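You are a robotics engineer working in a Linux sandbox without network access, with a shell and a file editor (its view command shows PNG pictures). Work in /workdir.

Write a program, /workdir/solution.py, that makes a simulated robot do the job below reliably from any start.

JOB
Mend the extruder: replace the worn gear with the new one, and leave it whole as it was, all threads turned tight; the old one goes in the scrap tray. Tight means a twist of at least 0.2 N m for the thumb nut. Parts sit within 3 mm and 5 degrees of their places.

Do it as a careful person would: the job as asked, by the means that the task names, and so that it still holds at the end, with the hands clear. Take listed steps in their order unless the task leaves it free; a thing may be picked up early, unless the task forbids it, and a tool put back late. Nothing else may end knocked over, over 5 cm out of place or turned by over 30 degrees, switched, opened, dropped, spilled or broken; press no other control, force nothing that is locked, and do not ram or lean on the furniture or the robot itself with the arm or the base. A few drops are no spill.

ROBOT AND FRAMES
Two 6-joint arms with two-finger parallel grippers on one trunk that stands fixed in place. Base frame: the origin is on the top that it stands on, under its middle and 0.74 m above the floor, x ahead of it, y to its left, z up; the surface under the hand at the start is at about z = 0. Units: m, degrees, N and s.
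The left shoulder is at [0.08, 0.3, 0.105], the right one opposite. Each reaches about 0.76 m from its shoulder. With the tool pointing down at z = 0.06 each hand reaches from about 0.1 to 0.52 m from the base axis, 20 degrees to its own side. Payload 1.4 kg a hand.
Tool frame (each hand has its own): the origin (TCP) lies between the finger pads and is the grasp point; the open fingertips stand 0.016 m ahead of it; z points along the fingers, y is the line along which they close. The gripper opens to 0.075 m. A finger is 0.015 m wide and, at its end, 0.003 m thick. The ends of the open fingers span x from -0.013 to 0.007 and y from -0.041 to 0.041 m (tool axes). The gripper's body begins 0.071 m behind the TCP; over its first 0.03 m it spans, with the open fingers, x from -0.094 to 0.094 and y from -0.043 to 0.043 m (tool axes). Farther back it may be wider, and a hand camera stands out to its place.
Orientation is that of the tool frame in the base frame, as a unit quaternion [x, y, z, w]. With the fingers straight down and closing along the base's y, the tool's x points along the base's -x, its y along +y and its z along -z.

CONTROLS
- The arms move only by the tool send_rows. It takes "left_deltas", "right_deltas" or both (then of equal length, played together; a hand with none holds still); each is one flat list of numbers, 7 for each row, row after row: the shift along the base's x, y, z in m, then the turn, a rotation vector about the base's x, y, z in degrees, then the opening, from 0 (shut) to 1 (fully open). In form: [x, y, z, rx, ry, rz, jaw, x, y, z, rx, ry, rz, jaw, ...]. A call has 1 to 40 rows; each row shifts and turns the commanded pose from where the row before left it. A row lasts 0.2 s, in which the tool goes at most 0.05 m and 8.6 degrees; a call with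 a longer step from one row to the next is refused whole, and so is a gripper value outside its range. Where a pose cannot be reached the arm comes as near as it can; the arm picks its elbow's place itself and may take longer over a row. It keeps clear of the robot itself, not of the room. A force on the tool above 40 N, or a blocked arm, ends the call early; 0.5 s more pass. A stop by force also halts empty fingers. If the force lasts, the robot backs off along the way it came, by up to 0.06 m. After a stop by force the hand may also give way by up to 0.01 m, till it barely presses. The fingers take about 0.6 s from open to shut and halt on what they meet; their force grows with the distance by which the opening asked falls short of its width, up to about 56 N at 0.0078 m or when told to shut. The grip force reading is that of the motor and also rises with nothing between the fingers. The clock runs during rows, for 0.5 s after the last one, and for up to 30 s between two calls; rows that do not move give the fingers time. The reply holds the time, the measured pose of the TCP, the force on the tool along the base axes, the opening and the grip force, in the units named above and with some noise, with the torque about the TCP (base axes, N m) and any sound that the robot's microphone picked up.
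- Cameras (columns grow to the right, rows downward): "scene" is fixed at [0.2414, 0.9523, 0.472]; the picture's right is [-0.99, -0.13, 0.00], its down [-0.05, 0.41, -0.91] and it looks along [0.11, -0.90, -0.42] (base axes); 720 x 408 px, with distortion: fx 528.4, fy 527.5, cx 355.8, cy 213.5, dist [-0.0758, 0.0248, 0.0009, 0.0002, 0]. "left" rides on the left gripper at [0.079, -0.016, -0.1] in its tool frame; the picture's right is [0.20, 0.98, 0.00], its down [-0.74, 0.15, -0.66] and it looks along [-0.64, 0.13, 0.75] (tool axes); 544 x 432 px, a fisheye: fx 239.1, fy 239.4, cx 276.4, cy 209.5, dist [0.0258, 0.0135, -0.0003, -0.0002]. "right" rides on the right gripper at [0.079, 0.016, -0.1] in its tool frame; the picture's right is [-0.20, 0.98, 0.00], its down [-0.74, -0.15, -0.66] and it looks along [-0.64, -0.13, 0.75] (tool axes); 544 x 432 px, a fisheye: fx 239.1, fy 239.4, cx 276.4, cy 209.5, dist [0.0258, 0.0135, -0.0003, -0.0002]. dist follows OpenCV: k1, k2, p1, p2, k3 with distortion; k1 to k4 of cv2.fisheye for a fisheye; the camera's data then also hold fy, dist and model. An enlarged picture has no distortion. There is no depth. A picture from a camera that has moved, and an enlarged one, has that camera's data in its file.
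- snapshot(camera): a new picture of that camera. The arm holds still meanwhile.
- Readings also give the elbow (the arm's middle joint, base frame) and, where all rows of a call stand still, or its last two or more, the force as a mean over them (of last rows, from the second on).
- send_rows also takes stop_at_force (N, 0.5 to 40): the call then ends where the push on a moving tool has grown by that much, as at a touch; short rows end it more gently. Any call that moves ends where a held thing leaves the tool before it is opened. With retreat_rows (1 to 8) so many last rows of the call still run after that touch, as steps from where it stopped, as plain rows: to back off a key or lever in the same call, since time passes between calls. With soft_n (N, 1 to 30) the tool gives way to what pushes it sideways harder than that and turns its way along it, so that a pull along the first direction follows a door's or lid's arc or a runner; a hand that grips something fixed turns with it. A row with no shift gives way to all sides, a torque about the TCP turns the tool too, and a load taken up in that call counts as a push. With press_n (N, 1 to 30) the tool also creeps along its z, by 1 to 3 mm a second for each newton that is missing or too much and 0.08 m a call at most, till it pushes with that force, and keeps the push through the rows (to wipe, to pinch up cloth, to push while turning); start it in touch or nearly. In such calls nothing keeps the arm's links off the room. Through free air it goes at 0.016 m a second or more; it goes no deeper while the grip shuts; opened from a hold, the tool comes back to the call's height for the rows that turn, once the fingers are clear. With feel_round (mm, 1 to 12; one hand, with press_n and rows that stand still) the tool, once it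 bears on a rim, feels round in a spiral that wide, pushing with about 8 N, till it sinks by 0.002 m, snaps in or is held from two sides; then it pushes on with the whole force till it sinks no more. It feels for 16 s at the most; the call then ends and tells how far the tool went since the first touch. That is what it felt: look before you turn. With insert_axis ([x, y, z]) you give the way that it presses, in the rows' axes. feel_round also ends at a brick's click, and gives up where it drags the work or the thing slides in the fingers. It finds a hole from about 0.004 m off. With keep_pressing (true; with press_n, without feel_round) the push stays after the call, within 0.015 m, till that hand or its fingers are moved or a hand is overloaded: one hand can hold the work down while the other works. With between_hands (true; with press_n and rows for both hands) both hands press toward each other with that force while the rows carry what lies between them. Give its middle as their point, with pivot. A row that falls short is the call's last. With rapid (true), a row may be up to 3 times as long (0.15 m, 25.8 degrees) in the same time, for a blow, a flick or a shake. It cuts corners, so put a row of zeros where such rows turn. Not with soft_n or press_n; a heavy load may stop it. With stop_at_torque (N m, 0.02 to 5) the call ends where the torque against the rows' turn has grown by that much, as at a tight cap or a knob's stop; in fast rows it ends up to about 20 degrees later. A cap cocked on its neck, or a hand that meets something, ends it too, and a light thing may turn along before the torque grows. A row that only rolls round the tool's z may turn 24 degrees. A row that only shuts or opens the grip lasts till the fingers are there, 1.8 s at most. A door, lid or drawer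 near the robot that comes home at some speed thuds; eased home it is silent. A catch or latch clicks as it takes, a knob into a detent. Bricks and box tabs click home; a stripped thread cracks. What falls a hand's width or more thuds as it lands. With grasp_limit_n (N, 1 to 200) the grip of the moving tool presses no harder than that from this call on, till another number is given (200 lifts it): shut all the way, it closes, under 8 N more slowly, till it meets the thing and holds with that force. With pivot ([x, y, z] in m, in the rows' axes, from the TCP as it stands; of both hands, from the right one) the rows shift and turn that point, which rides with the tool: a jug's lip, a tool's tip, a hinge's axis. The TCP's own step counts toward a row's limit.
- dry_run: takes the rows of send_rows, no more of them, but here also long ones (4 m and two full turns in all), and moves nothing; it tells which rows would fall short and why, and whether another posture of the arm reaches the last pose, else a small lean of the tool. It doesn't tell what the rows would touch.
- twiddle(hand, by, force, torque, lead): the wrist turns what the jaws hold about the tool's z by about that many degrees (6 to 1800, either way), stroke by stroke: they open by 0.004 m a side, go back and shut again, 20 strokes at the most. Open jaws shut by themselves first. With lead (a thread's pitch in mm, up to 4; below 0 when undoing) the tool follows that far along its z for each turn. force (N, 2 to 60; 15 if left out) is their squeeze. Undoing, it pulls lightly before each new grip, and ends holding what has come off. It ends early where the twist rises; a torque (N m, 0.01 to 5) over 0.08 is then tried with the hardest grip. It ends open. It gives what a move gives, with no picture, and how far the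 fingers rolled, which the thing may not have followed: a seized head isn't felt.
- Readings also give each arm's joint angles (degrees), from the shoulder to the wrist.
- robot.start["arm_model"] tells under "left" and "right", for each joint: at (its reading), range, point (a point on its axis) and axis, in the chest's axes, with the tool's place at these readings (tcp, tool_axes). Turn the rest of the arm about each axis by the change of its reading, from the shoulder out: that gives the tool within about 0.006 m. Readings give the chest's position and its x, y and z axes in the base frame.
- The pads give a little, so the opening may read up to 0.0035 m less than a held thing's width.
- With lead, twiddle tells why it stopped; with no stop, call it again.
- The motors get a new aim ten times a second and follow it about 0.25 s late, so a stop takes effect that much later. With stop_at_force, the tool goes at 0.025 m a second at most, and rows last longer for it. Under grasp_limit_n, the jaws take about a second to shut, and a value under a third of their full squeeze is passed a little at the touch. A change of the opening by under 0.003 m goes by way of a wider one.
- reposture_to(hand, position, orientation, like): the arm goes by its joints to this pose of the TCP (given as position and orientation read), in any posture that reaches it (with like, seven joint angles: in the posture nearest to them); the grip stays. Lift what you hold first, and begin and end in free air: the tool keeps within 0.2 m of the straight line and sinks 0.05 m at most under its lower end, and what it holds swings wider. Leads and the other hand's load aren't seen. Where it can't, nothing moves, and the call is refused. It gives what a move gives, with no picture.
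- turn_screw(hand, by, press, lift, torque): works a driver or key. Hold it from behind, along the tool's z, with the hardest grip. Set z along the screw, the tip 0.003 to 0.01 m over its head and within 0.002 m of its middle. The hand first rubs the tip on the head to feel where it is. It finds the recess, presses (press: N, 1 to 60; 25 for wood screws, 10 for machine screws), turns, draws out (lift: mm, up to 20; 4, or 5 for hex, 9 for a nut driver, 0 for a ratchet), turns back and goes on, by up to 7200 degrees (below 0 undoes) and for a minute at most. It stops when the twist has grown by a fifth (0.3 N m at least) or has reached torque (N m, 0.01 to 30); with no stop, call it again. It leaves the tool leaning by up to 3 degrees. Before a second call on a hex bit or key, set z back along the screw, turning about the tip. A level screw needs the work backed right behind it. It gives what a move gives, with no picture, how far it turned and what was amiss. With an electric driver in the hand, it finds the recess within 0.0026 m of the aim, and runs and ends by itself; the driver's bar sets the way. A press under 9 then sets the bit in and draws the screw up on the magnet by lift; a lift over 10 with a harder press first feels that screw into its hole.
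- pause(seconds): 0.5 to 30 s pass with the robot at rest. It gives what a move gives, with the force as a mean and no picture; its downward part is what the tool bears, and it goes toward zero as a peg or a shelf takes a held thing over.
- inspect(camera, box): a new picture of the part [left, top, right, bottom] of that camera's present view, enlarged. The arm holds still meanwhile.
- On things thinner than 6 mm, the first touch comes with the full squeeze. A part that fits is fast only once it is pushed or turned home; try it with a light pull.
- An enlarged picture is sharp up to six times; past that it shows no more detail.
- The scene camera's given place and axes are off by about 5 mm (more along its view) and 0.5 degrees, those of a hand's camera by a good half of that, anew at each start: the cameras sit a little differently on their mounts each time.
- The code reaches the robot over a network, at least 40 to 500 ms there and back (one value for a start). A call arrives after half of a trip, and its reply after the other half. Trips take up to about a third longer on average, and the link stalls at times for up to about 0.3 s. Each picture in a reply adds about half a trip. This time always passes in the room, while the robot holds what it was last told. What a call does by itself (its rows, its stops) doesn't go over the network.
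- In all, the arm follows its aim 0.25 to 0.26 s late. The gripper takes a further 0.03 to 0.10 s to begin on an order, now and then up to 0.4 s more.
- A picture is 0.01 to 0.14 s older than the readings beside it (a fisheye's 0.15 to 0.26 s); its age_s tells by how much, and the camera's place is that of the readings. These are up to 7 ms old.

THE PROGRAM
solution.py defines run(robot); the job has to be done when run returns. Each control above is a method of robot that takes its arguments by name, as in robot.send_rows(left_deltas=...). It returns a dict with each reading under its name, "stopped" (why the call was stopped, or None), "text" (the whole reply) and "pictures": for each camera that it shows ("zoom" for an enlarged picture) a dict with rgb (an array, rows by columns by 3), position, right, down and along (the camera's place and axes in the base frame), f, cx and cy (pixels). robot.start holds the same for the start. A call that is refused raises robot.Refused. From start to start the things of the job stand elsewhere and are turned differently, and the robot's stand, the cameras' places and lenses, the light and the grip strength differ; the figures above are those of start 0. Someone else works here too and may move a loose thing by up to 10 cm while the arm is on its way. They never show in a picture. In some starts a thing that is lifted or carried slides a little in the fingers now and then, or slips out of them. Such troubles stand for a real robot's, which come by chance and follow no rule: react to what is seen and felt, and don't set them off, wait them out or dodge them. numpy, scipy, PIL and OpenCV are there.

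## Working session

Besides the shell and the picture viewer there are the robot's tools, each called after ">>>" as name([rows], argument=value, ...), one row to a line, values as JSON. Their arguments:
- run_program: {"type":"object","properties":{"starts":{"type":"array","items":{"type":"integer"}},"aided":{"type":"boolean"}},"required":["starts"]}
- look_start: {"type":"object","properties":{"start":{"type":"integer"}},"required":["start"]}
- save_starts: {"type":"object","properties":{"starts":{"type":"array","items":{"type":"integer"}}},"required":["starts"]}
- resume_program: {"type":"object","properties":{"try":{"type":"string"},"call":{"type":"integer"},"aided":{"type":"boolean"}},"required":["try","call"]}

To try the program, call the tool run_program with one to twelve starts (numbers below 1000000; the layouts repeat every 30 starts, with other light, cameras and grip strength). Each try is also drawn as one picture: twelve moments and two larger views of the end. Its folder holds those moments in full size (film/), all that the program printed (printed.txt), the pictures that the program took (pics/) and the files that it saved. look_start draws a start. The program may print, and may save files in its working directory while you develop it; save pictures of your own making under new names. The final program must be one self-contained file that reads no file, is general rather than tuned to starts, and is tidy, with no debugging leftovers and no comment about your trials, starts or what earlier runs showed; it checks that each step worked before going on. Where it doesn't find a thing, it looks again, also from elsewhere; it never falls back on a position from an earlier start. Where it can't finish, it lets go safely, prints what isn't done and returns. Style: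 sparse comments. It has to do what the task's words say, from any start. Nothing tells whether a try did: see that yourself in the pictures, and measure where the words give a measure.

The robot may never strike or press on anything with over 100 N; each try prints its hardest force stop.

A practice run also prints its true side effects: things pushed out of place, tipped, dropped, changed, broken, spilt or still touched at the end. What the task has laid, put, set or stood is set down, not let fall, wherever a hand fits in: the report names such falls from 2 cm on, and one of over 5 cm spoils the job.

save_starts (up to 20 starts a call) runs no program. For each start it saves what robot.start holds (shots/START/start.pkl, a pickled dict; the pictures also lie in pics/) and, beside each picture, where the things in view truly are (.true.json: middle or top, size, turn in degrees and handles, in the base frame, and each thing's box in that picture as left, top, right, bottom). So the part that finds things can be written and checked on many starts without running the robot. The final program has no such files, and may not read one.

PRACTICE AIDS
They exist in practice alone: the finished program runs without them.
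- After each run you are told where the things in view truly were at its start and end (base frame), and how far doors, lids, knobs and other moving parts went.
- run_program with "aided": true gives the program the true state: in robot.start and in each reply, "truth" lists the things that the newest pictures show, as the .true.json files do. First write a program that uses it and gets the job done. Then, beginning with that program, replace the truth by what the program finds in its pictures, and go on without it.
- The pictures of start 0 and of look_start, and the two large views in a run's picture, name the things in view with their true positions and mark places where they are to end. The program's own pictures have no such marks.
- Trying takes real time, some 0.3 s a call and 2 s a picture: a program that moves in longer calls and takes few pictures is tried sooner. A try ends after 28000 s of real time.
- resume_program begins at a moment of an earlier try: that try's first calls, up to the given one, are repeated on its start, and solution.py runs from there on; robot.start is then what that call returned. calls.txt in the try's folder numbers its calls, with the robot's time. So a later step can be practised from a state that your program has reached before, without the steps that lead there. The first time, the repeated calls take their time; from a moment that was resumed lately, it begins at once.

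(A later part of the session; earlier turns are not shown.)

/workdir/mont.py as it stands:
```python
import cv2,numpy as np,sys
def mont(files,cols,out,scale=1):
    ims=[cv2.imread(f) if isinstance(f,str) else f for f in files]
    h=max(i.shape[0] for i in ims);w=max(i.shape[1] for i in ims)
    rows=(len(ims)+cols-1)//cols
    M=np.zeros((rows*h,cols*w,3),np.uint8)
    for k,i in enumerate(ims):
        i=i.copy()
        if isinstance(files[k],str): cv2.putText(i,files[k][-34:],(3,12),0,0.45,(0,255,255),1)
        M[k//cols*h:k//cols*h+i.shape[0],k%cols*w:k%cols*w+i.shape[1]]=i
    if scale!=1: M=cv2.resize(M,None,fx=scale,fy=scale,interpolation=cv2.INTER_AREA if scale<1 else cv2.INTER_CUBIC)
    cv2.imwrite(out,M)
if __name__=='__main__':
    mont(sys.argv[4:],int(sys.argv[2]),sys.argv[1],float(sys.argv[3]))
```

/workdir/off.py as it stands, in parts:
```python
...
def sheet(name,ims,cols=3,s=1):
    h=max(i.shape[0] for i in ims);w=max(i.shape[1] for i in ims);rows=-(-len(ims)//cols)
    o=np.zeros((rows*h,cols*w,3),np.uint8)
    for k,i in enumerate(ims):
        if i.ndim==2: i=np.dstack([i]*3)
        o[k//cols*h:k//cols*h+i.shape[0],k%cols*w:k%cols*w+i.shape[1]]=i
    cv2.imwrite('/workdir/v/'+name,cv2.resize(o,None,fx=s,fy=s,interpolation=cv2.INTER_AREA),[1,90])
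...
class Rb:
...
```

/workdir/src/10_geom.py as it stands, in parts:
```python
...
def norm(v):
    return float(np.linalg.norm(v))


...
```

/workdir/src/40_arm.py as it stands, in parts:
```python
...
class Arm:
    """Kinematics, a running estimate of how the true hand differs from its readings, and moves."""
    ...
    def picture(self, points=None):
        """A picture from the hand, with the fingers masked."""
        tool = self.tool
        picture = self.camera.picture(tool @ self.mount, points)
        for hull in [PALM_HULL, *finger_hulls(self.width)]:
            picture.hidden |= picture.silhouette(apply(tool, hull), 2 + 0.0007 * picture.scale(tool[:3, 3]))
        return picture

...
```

```bash
cd /workdir && ls runs/014_start26 | grep -v '^f[0-9]' ; cat runs/014_start26/printed.txt; grep -v 'steer\|learn\|lower' runs/014_start26/dev.txt | cut -c1-150 | head -150
```

```text
calls.txt
dev.txt
film
film.png
log.pkl
pics
printed.txt
solution.py
state_0.txt
state_1.txt
state_2.txt
state_3.txt
state_4.txt
state_5.txt
state_6.txt
state_7.txt
Trying again: the arm was stopped (stopped in row 8 (right hand): the held thing left the tool; the commanded pose is now the measured one).
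Trying again: the cover lies badly in the fingers.
Trying again: the cover does not come to rest where it should.
The extruder is mended.
[1] sighting leaflet [0.55, 0.067, 0.0] 0.26
[2] examine leaflet 0.98 406 tone 0.48 tilt 1 [624.6, -4.5, 0.1]
[3] sighting extruder [0.42, -0.21, 0.0] 0.40
[4] examine extruder 0.87 591 tone 0.30 tilt 0 [424.0, -208.1, -2.7]
[5] way 0 5 0.033 of 0.020
[7] look 0.86 571
[7] way 0 10 0.027 of 0.020
[9] look 0.89 507
[9] way 0 19 0.026 of 0.020
[11] look 0.83 563
[13] sighting scrap tray [0.305, 0.01, 0.0] 0.15
[14] examine scrap tray 0.96 23 tone 0.82 tilt 0 [290.6, -33.0, -0.3]
[14] sighting scrap tray [0.26, 0.07, 0.0] 0.09
[15] examine scrap tray 0.19 12 tone 0.14 tilt 0 [245.5, 11.8, -0.4]
[15] way 0 10 0.031 of 0.020
[17] sighting scrap tray [0.335, -0.05, 0.0] 0.40
[18] examine scrap tray 0.98 87 tone 0.96 tilt 1 [286.8, -27.2, -3.3]
[18]   truth scrap tray est-true [ -3.2   7.8 -18.3] tilt 1.0 0
[19] sighting new gear [0.448, -0.26, 0.0] 0.07
[20] examine new gear 0.27 4 tone 0.29 tilt 1 [452.6, -249.4, 10.7]
[21] sighting new gear [0.296, -0.16, 0.0] 0.75
[22] examine new gear 0.91 149 tone 0.91 tilt 0 [298.0, -159.9, 9.6]
[22]   truth new gear est-true [-0.   3.1 -1.4] tilt 0.3 0
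[22] STATE 0
[22] strokes 8 12
[23] way 0 11 0.015 of 0.014
[25] look 0.80 497
[29] 0.4 0.0255 [6.3 0.1 6.4] [ 0.18  0.51 -0.04] [-0.41 0.12 0.02 0.10 -0.51 -0.40]
[32] 0.9 0.0258 [-2.1 -0.8  0.6] [ 0.    0.08 -0.06] [-0.02 -0.84 -1.44 -0.16 -0.10 -0.19]
[35] 1.3 0.0258 [-4.2  0.1 -0.3] [ 0.04 -0.05 -0.05] [-0.27 0.70 -0.79 -0.00 -0.26 -0.30]
[38] 1.7 0.0258 [-8.8 -1.2  0.3] [ 0.   -0.32 -0.05] [-0.01 0.51 -0.71 -0.02 0.00 -0.55]
[41] 2.1 0.0258 [ 1.4 -0.4 -0.6] [-0.01 -0.27 -0.03] [0.08 0.31 -0.89 -0.13 -0.08 -0.70]
[44] 2.6 0.0255 [5.6 1.  2. ] [ 0.    0.29 -0.01] [-0.22 0.71 -1.07 0.17 -0.21 -0.38]
[47] 3.0 0.0255 [2.2 0.7 1.2] [-0.04 -0.23 -0.05] [0.05 -0.74 -0.77 -0.29 0.11 -0.52]
[50] 3.4 0.0255 [4.6 0.4 1.6] [-0.04  0.02 -0.03] [-0.13 -0.04 -0.46 -0.15 -0.23 -0.30]
[53] 3.9 0.0255 [5.2 1.4 2.1] [-0.11  0.12 -0.03] [-0.17 -1.07 -0.57 -0.18 -0.27 -0.31]
[56] 4.3 0.0258 [-3.  -0.1 -0.2] [ 0.02 -0.33 -0.04] [0.07 0.45 -0.60 0.03 0.19 -0.50]
[59] 4.7 0.0258 [ 1.5  1.6 -0.8] [-0.08 -0.15 -0.02] [0.13 -0.87 -0.57 -0.35 0.13 -0.26]
[60] pull [ -5.9  -0.6 -11.2] 0.0011149735988510295
[64] 5.1 0.0258 [5.5 1.  2.7] [ 0.03 -0.01 -0.07] [-0.15 -0.18 -0.75 0.08 -0.21 -0.29]
[65] pull [ -7.3  -2.5 -10.9] 0.0008946979378940539
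[69] 5.6 0.0258 [-3.5 -0.4  0.4] [ 0.01 -0.29 -0.02] [0.16 -0.44 -0.51 -0.30 0.24 -0.46]
[70] pull [ 6.6  1.  -0.8] 0.0015009666399293659
[74] 6.0 0.0258 [-0.7 -0.1 -0.7] [ 0.08 -0.25 -0.06] [0.21 -0.11 0.29 -0.12 0.05 -0.25]
[75] pull [ -9.5  -1.9 -10.7] 0.0007751599250193364
[79] 6.4 0.0255 [ 2.  -0.1 -0.9] [ 0.01  0.02 -0.03] [0.25 -0.06 -0.17 -0.01 -0.42 -0.13]
[80] pull [-0.7  0.6 -1.4] 0.0041998569632628185
[82] held first thumb nut 0.95 92 [-0.05 -0.28 0.12 -0.09 -0.28 -0.00]
[83] way 2 23 0.011 of 0.010
[85] held first thumb nut 0.97 95 [0.13 -0.03 -0.12 -0.06 -0.14 -0.00]
[95] examine first thumb nut 0.86 132 tone 0.97 tilt 0 [365.0, -287.1, 8.9]
[95] measure [0.42 1.26 0.96 -0.30 -0.42 0.00]
[95]   truth first thumb nut est-true [-1.   2.9  0.9] tilt 0.2 0
[95] STATE 1
[95] strokes 0 18
[96] way 2 18 0.016 of 0.015
[98] look 0.87 468
[102] 0.7 0.0255 [-0.8  0.8  0.5] [ 0.17 -0.46  0.  ] [0.33 -1.42 0.43 -0.64 -0.07 -0.95]
[105] 1.3 0.0255 [6.6 2.6 5.8] [ 0.01  0.2  -0.04] [0.62 -1.18 0.59 -0.72 -0.04 -0.47]
[108] 2.0 0.0255 [2.9 1.1 2. ] [ 0.14 -0.13 -0.04] [0.12 -0.77 -0.00 -0.64 -0.20 -0.61]
[111] 2.6 0.0255 [1.8 0.  2.5] [ 0.12 -0.14 -0.06] [0.17 -0.83 -0.27 -0.82 0.13 -0.81]
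[114] 3.3 0.0255 [6.3 2.3 1. ] [ 0.09  0.02 -0.09] [0.30 -0.52 0.70 -0.70 0.06 -0.30]
[117] 4.0 0.0255 [-1.5 -0.4 -0.5] [ 0.03 -0.11 -0.03] [0.04 -1.35 -0.59 -0.53 0.23 -0.57]
[120] 4.6 0.0258 [3.2 1.6 1.4] [ 0.25 -0.11 -0.04] [0.23 -0.73 -0.91 -0.77 -0.26 -0.51]
[121] pull [ 0.6 -1.2 -9.1] 0.0011847814458916667
[125] 5.3 0.0258 [2.9 1.1 0.4] [ 0.04 -0.21 -0.06] [0.55 -1.09 -0.99 -0.54 0.10 -0.36]
[126] pull [ -6.1  -4.2 -13. ] 0.0007682214183561409
[130] 6.0 0.0258 [-1.6 -1.2 -0.5] [-0.08  0.07  0.01] [0.31 -1.15 -1.14 -0.71 0.06 -0.20]
[131] pull [ -4.7  -3.6 -11.5] 0.0008059578986882865
[135] 6.6 0.0258 [-4.  -2.4  0.2] [0.07 0.   0.03] [-0.05 -0.65 -0.93 -0.68 0.20 0.04]
[136] pull [ 1.   0.1 -1.3] 0.004732670467374078
[138] held second thumb nut 0.89 87 [-0.26 0.61 0.71 0.59 0.46 -0.00]
[139] way 2 29 0.011 of 0.009
[141] held second thumb nut 0.87 85 [0.11 -0.01 -0.15 0.15 -0.09 0.00]
[151] examine second thumb nut 0.90 142 tone 0.98 tilt 0 [304.9, -246.6, 8.1]
[151] measure [0.19 0.18 0.88 -0.35 0.28 0.00]
[151]   truth second thumb nut est-true [-0.1  2.4  0.1] tilt 0.2 0
[151] STATE 2
[152] plan cover 15 0 4.9 2.1
[153] way 2 18 0.032 of 0.020
[155] look 0.89 350
[158] gripped 0.0428 [0.18 0.68 1.01 -0.00 -0.00 -0.17] [3.  0.3 3.3]
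[159] stopped: stopped in row 8 (right hand): the held thing left the tool; the commanded pose is now the measured one
[159] TROUBLE the arm was stopped (stopped in row 8 (right hand): the held thing left the tool; the commanded pose is now the measured one)
[163] sighting cover [0.41, -0.2, 0.059] 0.25
[164] examine cover 0.90 193 tone 0.90 tilt 0 [424.1, -208.5, 66.4]
[164] way 0 9 0.026 of 0.020
[166] examine cover 0.64 168 tone 0.92 tilt 16 [424.0, -210.3, 64.1]
[166]   truth cover est-true [-0.   2.7 -1.9] tilt 16.0 0
[167] plan cover 8 0 4.02 2.1
[168] way 0 11 0.023 of 0.020
[170] poor look 0.5354523227383863 219
[170] poor look 0.5317073170731708 218
[173] gripped 0.0439 [0.93 0.03 1.36 0.15 -0.20 -0.20] [-1.6 -1.2  0. ]
[175] held cover 0.37 68 [1.66 0.93 0.15 -1.47 -0.95 -0.87]
[175] held cover 1.00 185 [-0.48 1.03 2.32 -14.27 0.68 -0.00]
[175] TROUBLE the cover lies badly in the fingers
[177] held cover 0.98 182 [0.01 0.01 -0.04 0.00 -0.04 -0.01]
[178] way 0 9 0.024 of 0.020
[180] held cover 0.99 184 [0.02 0.03 0.04 0.05 0.08 0.01]
[189] TROUBLE the cover does not come to rest where it should
[191] held cover 0.98 180 [0.09 0.14 -0.06 0.21 -7.77 -2.16]
[192] way 0 1 0.040 of 0.020
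[194] held cover 0.98 180 [0.03 -0.00 -0.05 -0.04 -0.03 -0.01]
[205] sighting cover [0.37, -0.4, 0.0] 0.62
[206] examine cover 0.98 221 tone 0.95 tilt 1 [384.8, -406.7, 5.4]
[206] way 0 1 0.037 of 0.020
[208] examine cover 0.98 267 tone 0.95 tilt 1 [384.9, -406.6, 5.0]
[208]   truth cover est-true [ 0.9  2.4 -0. ] tilt 0.8 0
[210] sighting cover [0.37, -0.4, 0.0] 0.62
[211] examine cover 0.97 264 tone 0.95 tilt 1 [385.1, -406.8, 5.0]
[211] way 0 1 0.037 of 0.020
[213] examine cover 0.98 266 tone 0.94 tilt 1 [385.1, -406.8, 5.0]
[213]   truth cover est-true [1.1 2.2 0. ] tilt 0.8 0
[213] STATE 3
[213] way 2 16 0.027 of 0.020
[215] side 0.8981481481481481 1.044660050737686
[215] side 0.609981515711645 0.6180318170770337
[215] plan worn gear 8 0 4.62 2.1
[216] way 0 9 0.018 of 0.018
[218] look 0.88 435
[221] gripped 0.0235 [0.38 0.03 0.44 0.18 -0.47 -0.22] [-3.1 -0.8  0.1]
[223] held worn gear 0.94 99 [-0.41 0.41 -0.11 0.41 0.13 -0.00]
[223] way 2 23 0.011 of 0.007
[225] examine scrap tray 0.92 125 tone 0.86 tilt 0 [287.8, -28.5, -0.5]
[225] measure [1.05 -1.33 2.84 0.64 -1.12 -0.30]
[225]   truth scrap tray est-true [ -2.2   6.5 -15.5] tilt 0.5 0
[226] held worn gear 0.97 102 [0.02 -0.04 -0.03 -0.18 -0.05 -0.00]
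[234] examine worn gear 0.87 141 tone 0.19 tilt 1 [285.7, -28.4, 17.6]
[234] measure [-0.83 1.00 0.87 0.50 0.95 0.01]
[234]   truth worn gear est-true [-3.3  4.6  2.6] tilt 0.5 0
[234] STATE 4
[234] plan new gear 8 60 4.59 1.66
[235] way 0 7 0.018 of 0.016
[237] examine new gear 0.98 160 tone 0.76 tilt 0 [296.7, -160.0, 10.9]
[237] measure [-1.28 -0.12 1.35 -0.06 0.09 0.00]
[237]   truth new gear est-true [-1.3  3.  -0.1] tilt 0.3 0
[240] gripped 0.0241 [0.10 0.54 0.86 0.26 -0.11 -0.10] [-1.8 -2.1  0.6]
[242] held new gear 0.95 103 [0.31 0.19 0.60 0.22 -0.39 0.00]
[242] way 2 22 0.012 of 0.011
[244] look 0.90 297
[245] held new gear 0.99 106 [-0.11 0.03 0.09 0.06 -0.03 -0.00]
[248] look 0.92 280
[249] held new gear 0.97 104 [-0.07 0.01 0.06 -0.02 0.05 -0.00]
[254] held new gear 0.95 98 [-0.04 0.00 0.07 -0.04 -0.10 0.00]
[265] examine new gear 0.84 109 tone 0.32 tilt 0 [415.8, -199.7, 49.1]
[265] measure [0.29 -0.08 0.61 0.17 -0.03 0.00]
[265]   truth new gear est-true [-0.2  4.3  0.1] tilt 0.2 0
[265] STATE 5
[265] plan cover 15 0 4.87 2.05
```

View /workdir/start0/pics/000_scene.png

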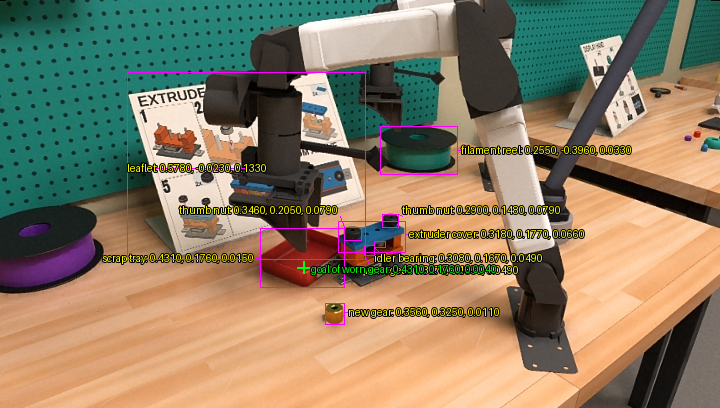

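```bash
cd /workdir && cat > t15.py <<'E'
exec(open('off.py').read())
for n in range(30):
    r=Rb(n);T=r.T
    ex=T.get('extruder cover')
    s=f'{n:2d} '
    for k,v in T.items():
        if k in('thumb nut','idler bearing','worn gear'): continue
        s+=f'{k.split()[-1]}({v[0,3]:.2f},{v[1,3]:.2f}) '
    if 'filament reel' in T:
        s+=' reel-> '+' '.join(f"{k.split()[-1]} {norm((T[k]-T['filament reel'])[:2,3]):.2f}" for k in('extruder cover','scrap tray','new gear') if k in T)
    print(s)
E
python3 t15.py; cat shots/0/pics/*scene*.true.json | head -80
```

```text
 0 gear(0.36,0.33) cover(0.32,0.18) reel(0.26,-0.40) tray(0.43,0.18) leaflet(0.58,-0.02)  reel-> cover 0.58 tray 0.60 gear 0.73
 1 gear(0.28,0.20) cover(0.35,0.14) tray(0.53,0.28) reel(0.29,-0.43) leaflet(0.58,0.00)  reel-> cover 0.58 tray 0.75 gear 0.63
 2 gear(0.18,0.18) cover(0.28,0.07) reel(0.22,-0.50) leaflet(0.55,-0.06) tray(0.38,0.03)  reel-> cover 0.58 tray 0.56 gear 0.68
 3 gear(0.42,0.23) cover(0.35,0.14) tray(0.53,0.28) reel(0.29,-0.43) leaflet(0.64,0.02)  reel-> cover 0.58 tray 0.75 gear 0.67
 4 gear(0.32,0.04) cover(0.39,0.18) reel(0.33,-0.40) tray(0.57,0.31) leaflet(0.53,-0.03)  reel-> cover 0.58 tray 0.75 gear 0.43
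 5 gear(0.28,0.19) cover(0.39,0.18) reel(0.33,-0.40) tray(0.57,0.31) leaflet(0.58,-0.04)  reel-> cover 0.58 tray 0.75 gear 0.59
 6 gear(0.13,0.01) cover(0.28,0.07) tray(0.39,0.14) reel(0.22,-0.50) leaflet(0.61,-0.10)  reel-> cover 0.58 tray 0.67 gear 0.52
 7 gear(0.29,-0.04) cover(0.35,0.14) tray(0.53,0.28) reel(0.29,-0.43) leaflet(0.57,-0.06)  reel-> cover 0.58 tray 0.75 gear 0.39
 8 gear(0.34,0.14) cover(0.25,0.30) leaflet(0.58,0.40) tray(0.21,0.42) reel(0.61,-0.15)  reel-> cover 0.58 tray 0.69 gear 0.39
 9 gear(0.44,-0.09) cover(0.42,-0.21) reel(0.36,0.36) tray(0.29,-0.04) leaflet(0.62,-0.01)  reel-> cover 0.58 tray 0.40 gear 0.46
10 gear(0.24,-0.21) cover(0.42,-0.21) reel(0.36,0.36) leaflet(0.53,0.04) tray(0.29,-0.04)  reel-> cover 0.58 tray 0.40 gear 0.58
11 gear(0.28,0.08) cover(0.32,0.18) reel(0.26,-0.40) tray(0.49,0.31) leaflet(0.62,0.01)  reel-> cover 0.58 tray 0.75 gear 0.48
12 gear(0.19,-0.19) cover(0.28,0.07) tray(0.46,0.20) reel(0.22,-0.50) leaflet(0.52,-0.13)  reel-> cover 0.58 tray 0.75 gear 0.31
13 gear(0.27,0.17) cover(0.28,0.07) tray(0.46,0.20) leaflet(0.49,-0.15) reel(0.22,-0.50)  reel-> cover 0.58 tray 0.75 gear 0.67
14 gear(0.24,0.12) cover(0.39,0.18) reel(0.33,-0.40) tray(0.57,0.31) leaflet(0.58,-0.05)  reel-> cover 0.58 tray 0.75 gear 0.52
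15 gear(0.28,0.01) cover(0.35,0.14) tray(0.53,0.28) reel(0.29,-0.43) leaflet(0.54,-0.04)  reel-> cover 0.58 tray 0.75 gear 0.44
16 gear(0.32,-0.28) cover(0.42,-0.21) reel(0.36,0.36) tray(0.29,-0.04) leaflet(0.68,-0.08)  reel-> cover 0.58 tray 0.40 gear 0.64
17 gear(0.16,0.08) cover(0.28,0.07) tray(0.46,0.20) reel(0.22,-0.50) leaflet(0.56,-0.06)  reel-> cover 0.58 tray 0.75 gear 0.58
18 gear(0.32,0.03) cover(0.35,0.14) tray(0.53,0.28) reel(0.29,-0.43) leaflet(0.57,-0.05)  reel-> cover 0.58 tray 0.75 gear 0.46
19 gear(0.17,-0.04) cover(0.28,-0.07) reel(0.22,0.50) tray(0.38,-0.02) leaflet(0.54,0.14) spool(0.34,0.49)  reel-> cover 0.58 tray 0.54 gear 0.55
20 gear(0.33,-0.21) cover(0.28,-0.07) leaflet(0.46,0.07) reel(0.22,0.50) tray(0.21,0.05) spool(0.34,0.49)  reel-> cover 0.58 tray 0.45 gear 0.72
21 gear(0.42,-0.05) cover(0.21,0.00) leaflet(0.39,0.32) tray(0.30,0.07) reel(0.15,0.57)  reel-> cover 0.58 tray 0.52 gear 0.68
22 gear(0.35,-0.20) cover(0.28,-0.07) reel(0.22,0.50) leaflet(0.54,0.11) tray(0.18,-0.00)  reel-> cover 0.58 tray 0.50 gear 0.72
23 gear(0.19,0.09) cover(0.35,0.14) tray(0.44,0.23) reel(0.29,-0.43) leaflet(0.53,-0.02)  reel-> cover 0.58 tray 0.68 gear 0.53
24 gear(0.30,-0.17) cover(0.42,-0.21) reel(0.36,0.36) leaflet(0.62,-0.14) tray(0.29,-0.04) spool(0.36,0.47)  reel-> cover 0.58 tray 0.40 gear 0.53
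25 gear(0.41,0.23) cover(0.35,0.05) leaflet(0.39,-0.17) tray(0.57,0.02) reel(0.80,-0.31)  reel-> cover 0.58 tray 0.40 gear 0.66
26 gear(0.30,-0.16) cover(0.42,-0.21) reel(0.36,0.36) tray(0.29,-0.04) leaflet(0.62,-0.01) spool(0.48,0.35)  reel-> cover 0.58 tray 0.40 gear 0.53
27 gear(0.27,0.24) cover(0.42,0.21) reel(0.36,-0.36) tray(0.60,0.35) leaflet(0.56,-0.01)  reel-> cover 0.58 tray 0.75 gear 0.61
28 gear(0.23,0.04) cover(0.35,0.14) tray(0.53,0.28) reel(0.29,-0.43) leaflet(0.62,-0.03)  reel-> cover 0.58 tray 0.75 gear 0.48
29 gear(0.50,-0.32) cover(0.42,-0.21) reel(0.36,0.36) tray(0.29,-0.04) leaflet(0.68,-0.11) spool(0.36,0.47)  reel-> cover 0.58 tray 0.40 gear 0.70
{"time_s": 0.0, "things": [{"name": "idler bearing", "centre": [0.308, 0.167, 0.049], "size": [0.022, 0.021, 0.009], "yaw": -135.0, "tilt": 0, "foot_top_z": [0.044, 0.053], "box": [374, 241, 385, 247]}, {"name": "new gear", "centre": [0.356, 0.325, 0.011], "size": [0.025, 0.024, 0.021], "yaw": 90.0, "tilt": 0, "foot_top_z": [0.0, 0.021], "box": [325, 303, 344, 324]}, {"name": "extruder cover", "centre": [0.318, 0.177, 0.066], "size": [0.104, 0.044, 0.01], "yaw": -135.0, "tilt": 0, "foot_top_z": [0.061, 0.071], "box": [338, 221, 405, 252]}, {"name": "thumb nut", "centre": [0.346, 0.205, 0.079], "size": [0.027, 0.027, 0.016], "yaw": -135.0, "tilt": 0, "foot_top_z": [0.071, 0.087], "box": [344, 227, 361, 240]}, {"name": "thumb nut", "centre": [0.29, 0.148, 0.079], "size": [0.027, 0.027, 0.016], "yaw": -135.0, "tilt": 0, "foot_top_z": [0.071, 0.087], "box": [382, 214, 398, 227]}, {"name": "worn gear", "centre": [0.327, 0.185, 0.049], "size": [0.025, 0.024, 0.021], "yaw": -135.0, "tilt": 0, "foot_top_z": [0.038, 0.059], "box": [364, 245, 374, 255]}, {"name": "scrap tray", "top": [0.431, 0.176, 0.004], "size": [0.124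, 0.094], "yaw": -116.0}, {"name": "filament reel", "centre": [0.255, -0.396, 0.033], "size": [0.2, 0.2, 0.065], "yaw": -135.0, "tilt": 0, "foot_top_z": [0.0, 0.065], "box": [380, 126, 457, 174]}, {"name": "scrap tray", "centre": [0.431, 0.176, 0.015], "size": [0.13, 0.1, 0.03], "yaw": -116.0, "tilt": 0, "foot_top_z": [0.0, 0.03], "box": [260, 228, 344, 287]}, {"name": "leaflet", "centre": [0.578, -0.023, 0.133], "size": [0.42, 0.193, 0.265], "yaw": -135.0, "tilt": 0, "foot_top_z": [0.0, 0.265], "box": [127, 72, 365, 259]}]}
```

```bash
cd /workdir && ls runs/014_start28/f*tray* runs/014_start26/f*tray* runs/014_start26/f*cover*; python3 mont.py v/a.jpg 3 0.8 $(ls runs/014_start28/f*tray* | head -2) $(ls runs/014_start26/f*tray* | head -4)
```

```text
runs/014_start26/f007_14_tray.jpg
runs/014_start26/f008_15_tray.jpg
runs/014_start26/f009_18_tray.jpg
runs/014_start26/f021_164_cover.jpg
runs/014_start26/f022_166_cover.jpg
runs/014_start26/f031_206_cover.jpg
runs/014_start26/f032_208_cover.jpg
runs/014_start26/f033_211_cover.jpg
runs/014_start26/f034_213_cover.jpg
runs/014_start26/f037_225_tray.jpg
runs/014_start26/f048_268_cover.jpg
runs/014_start26/f055_294_cover.jpg
runs/014_start28/f007_13_tray.jpg
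```

View /workdir/v/a.jpg

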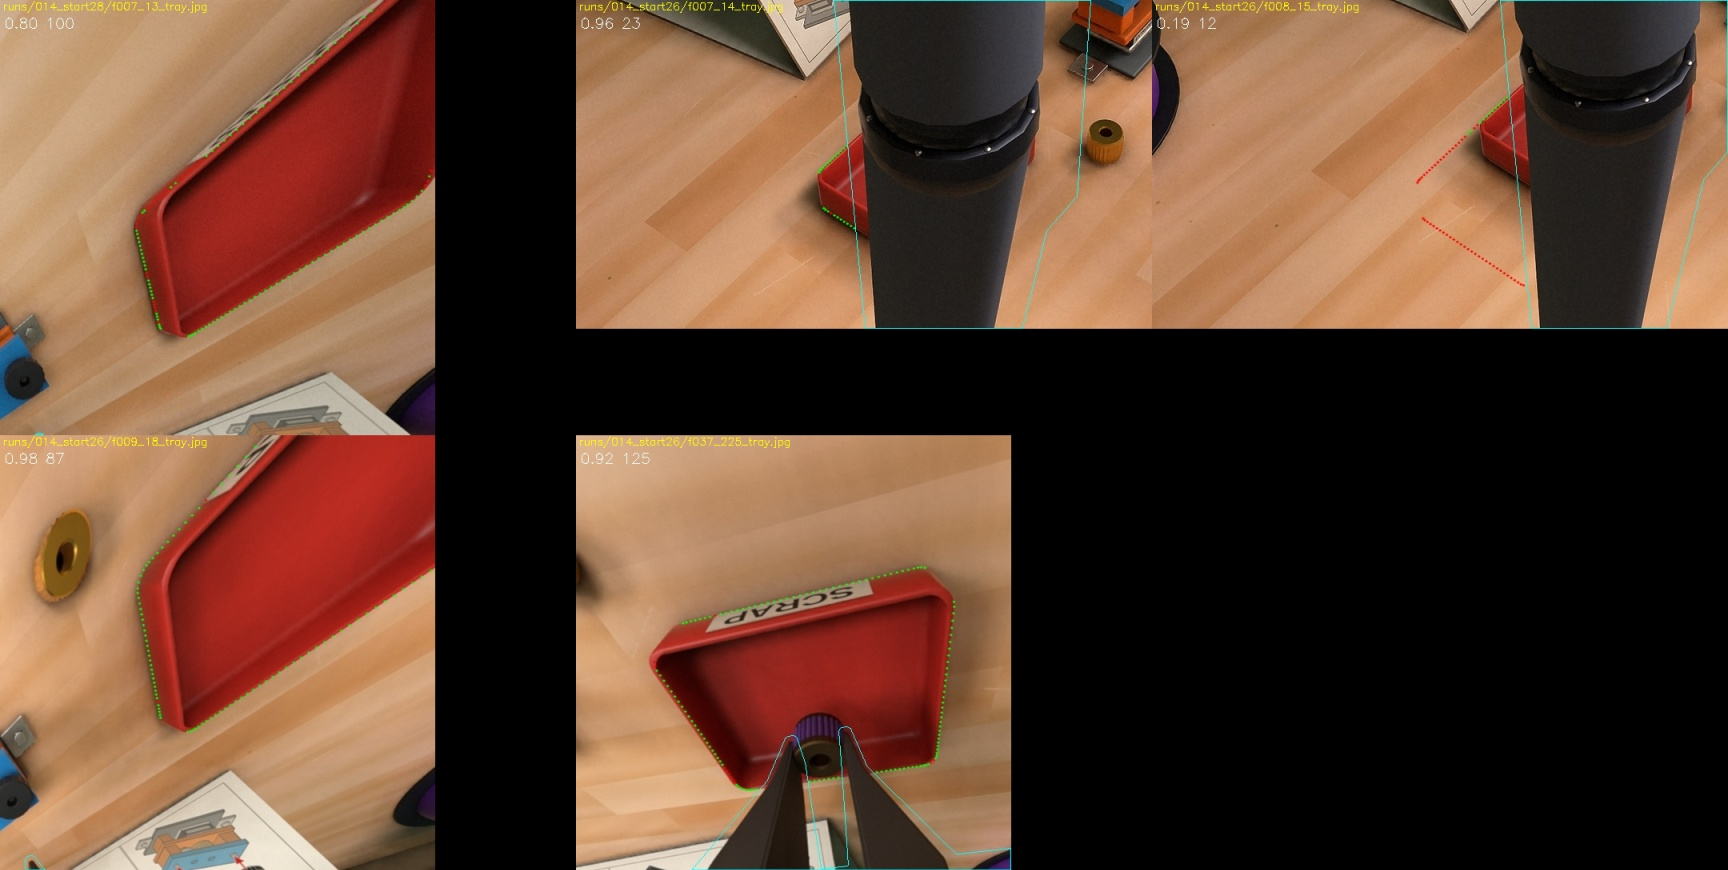

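```bash
cd /workdir && cat > t16.py <<'E'
exec(open('off.py').read())
ims=[]
for n,side in ((0,'left'),(9,'right'),(12,'left'),(21,'right')):
    r=Rb(n);a=Arm(r,side);p=a.picture()
    im=p.rgb[...,::-1].astype(np.uint8).copy()
    cv2.drawContours(im, cv2.findContours(p.hidden, cv2.RETR_LIST, cv2.CHAIN_APPROX_SIMPLE)[0], -1, (255, 255, 0), 1)
    ims.append(im)
sheet('a.jpg',ims,2,1.3)
E
python3 t16.py
```

```text
(no output)
```

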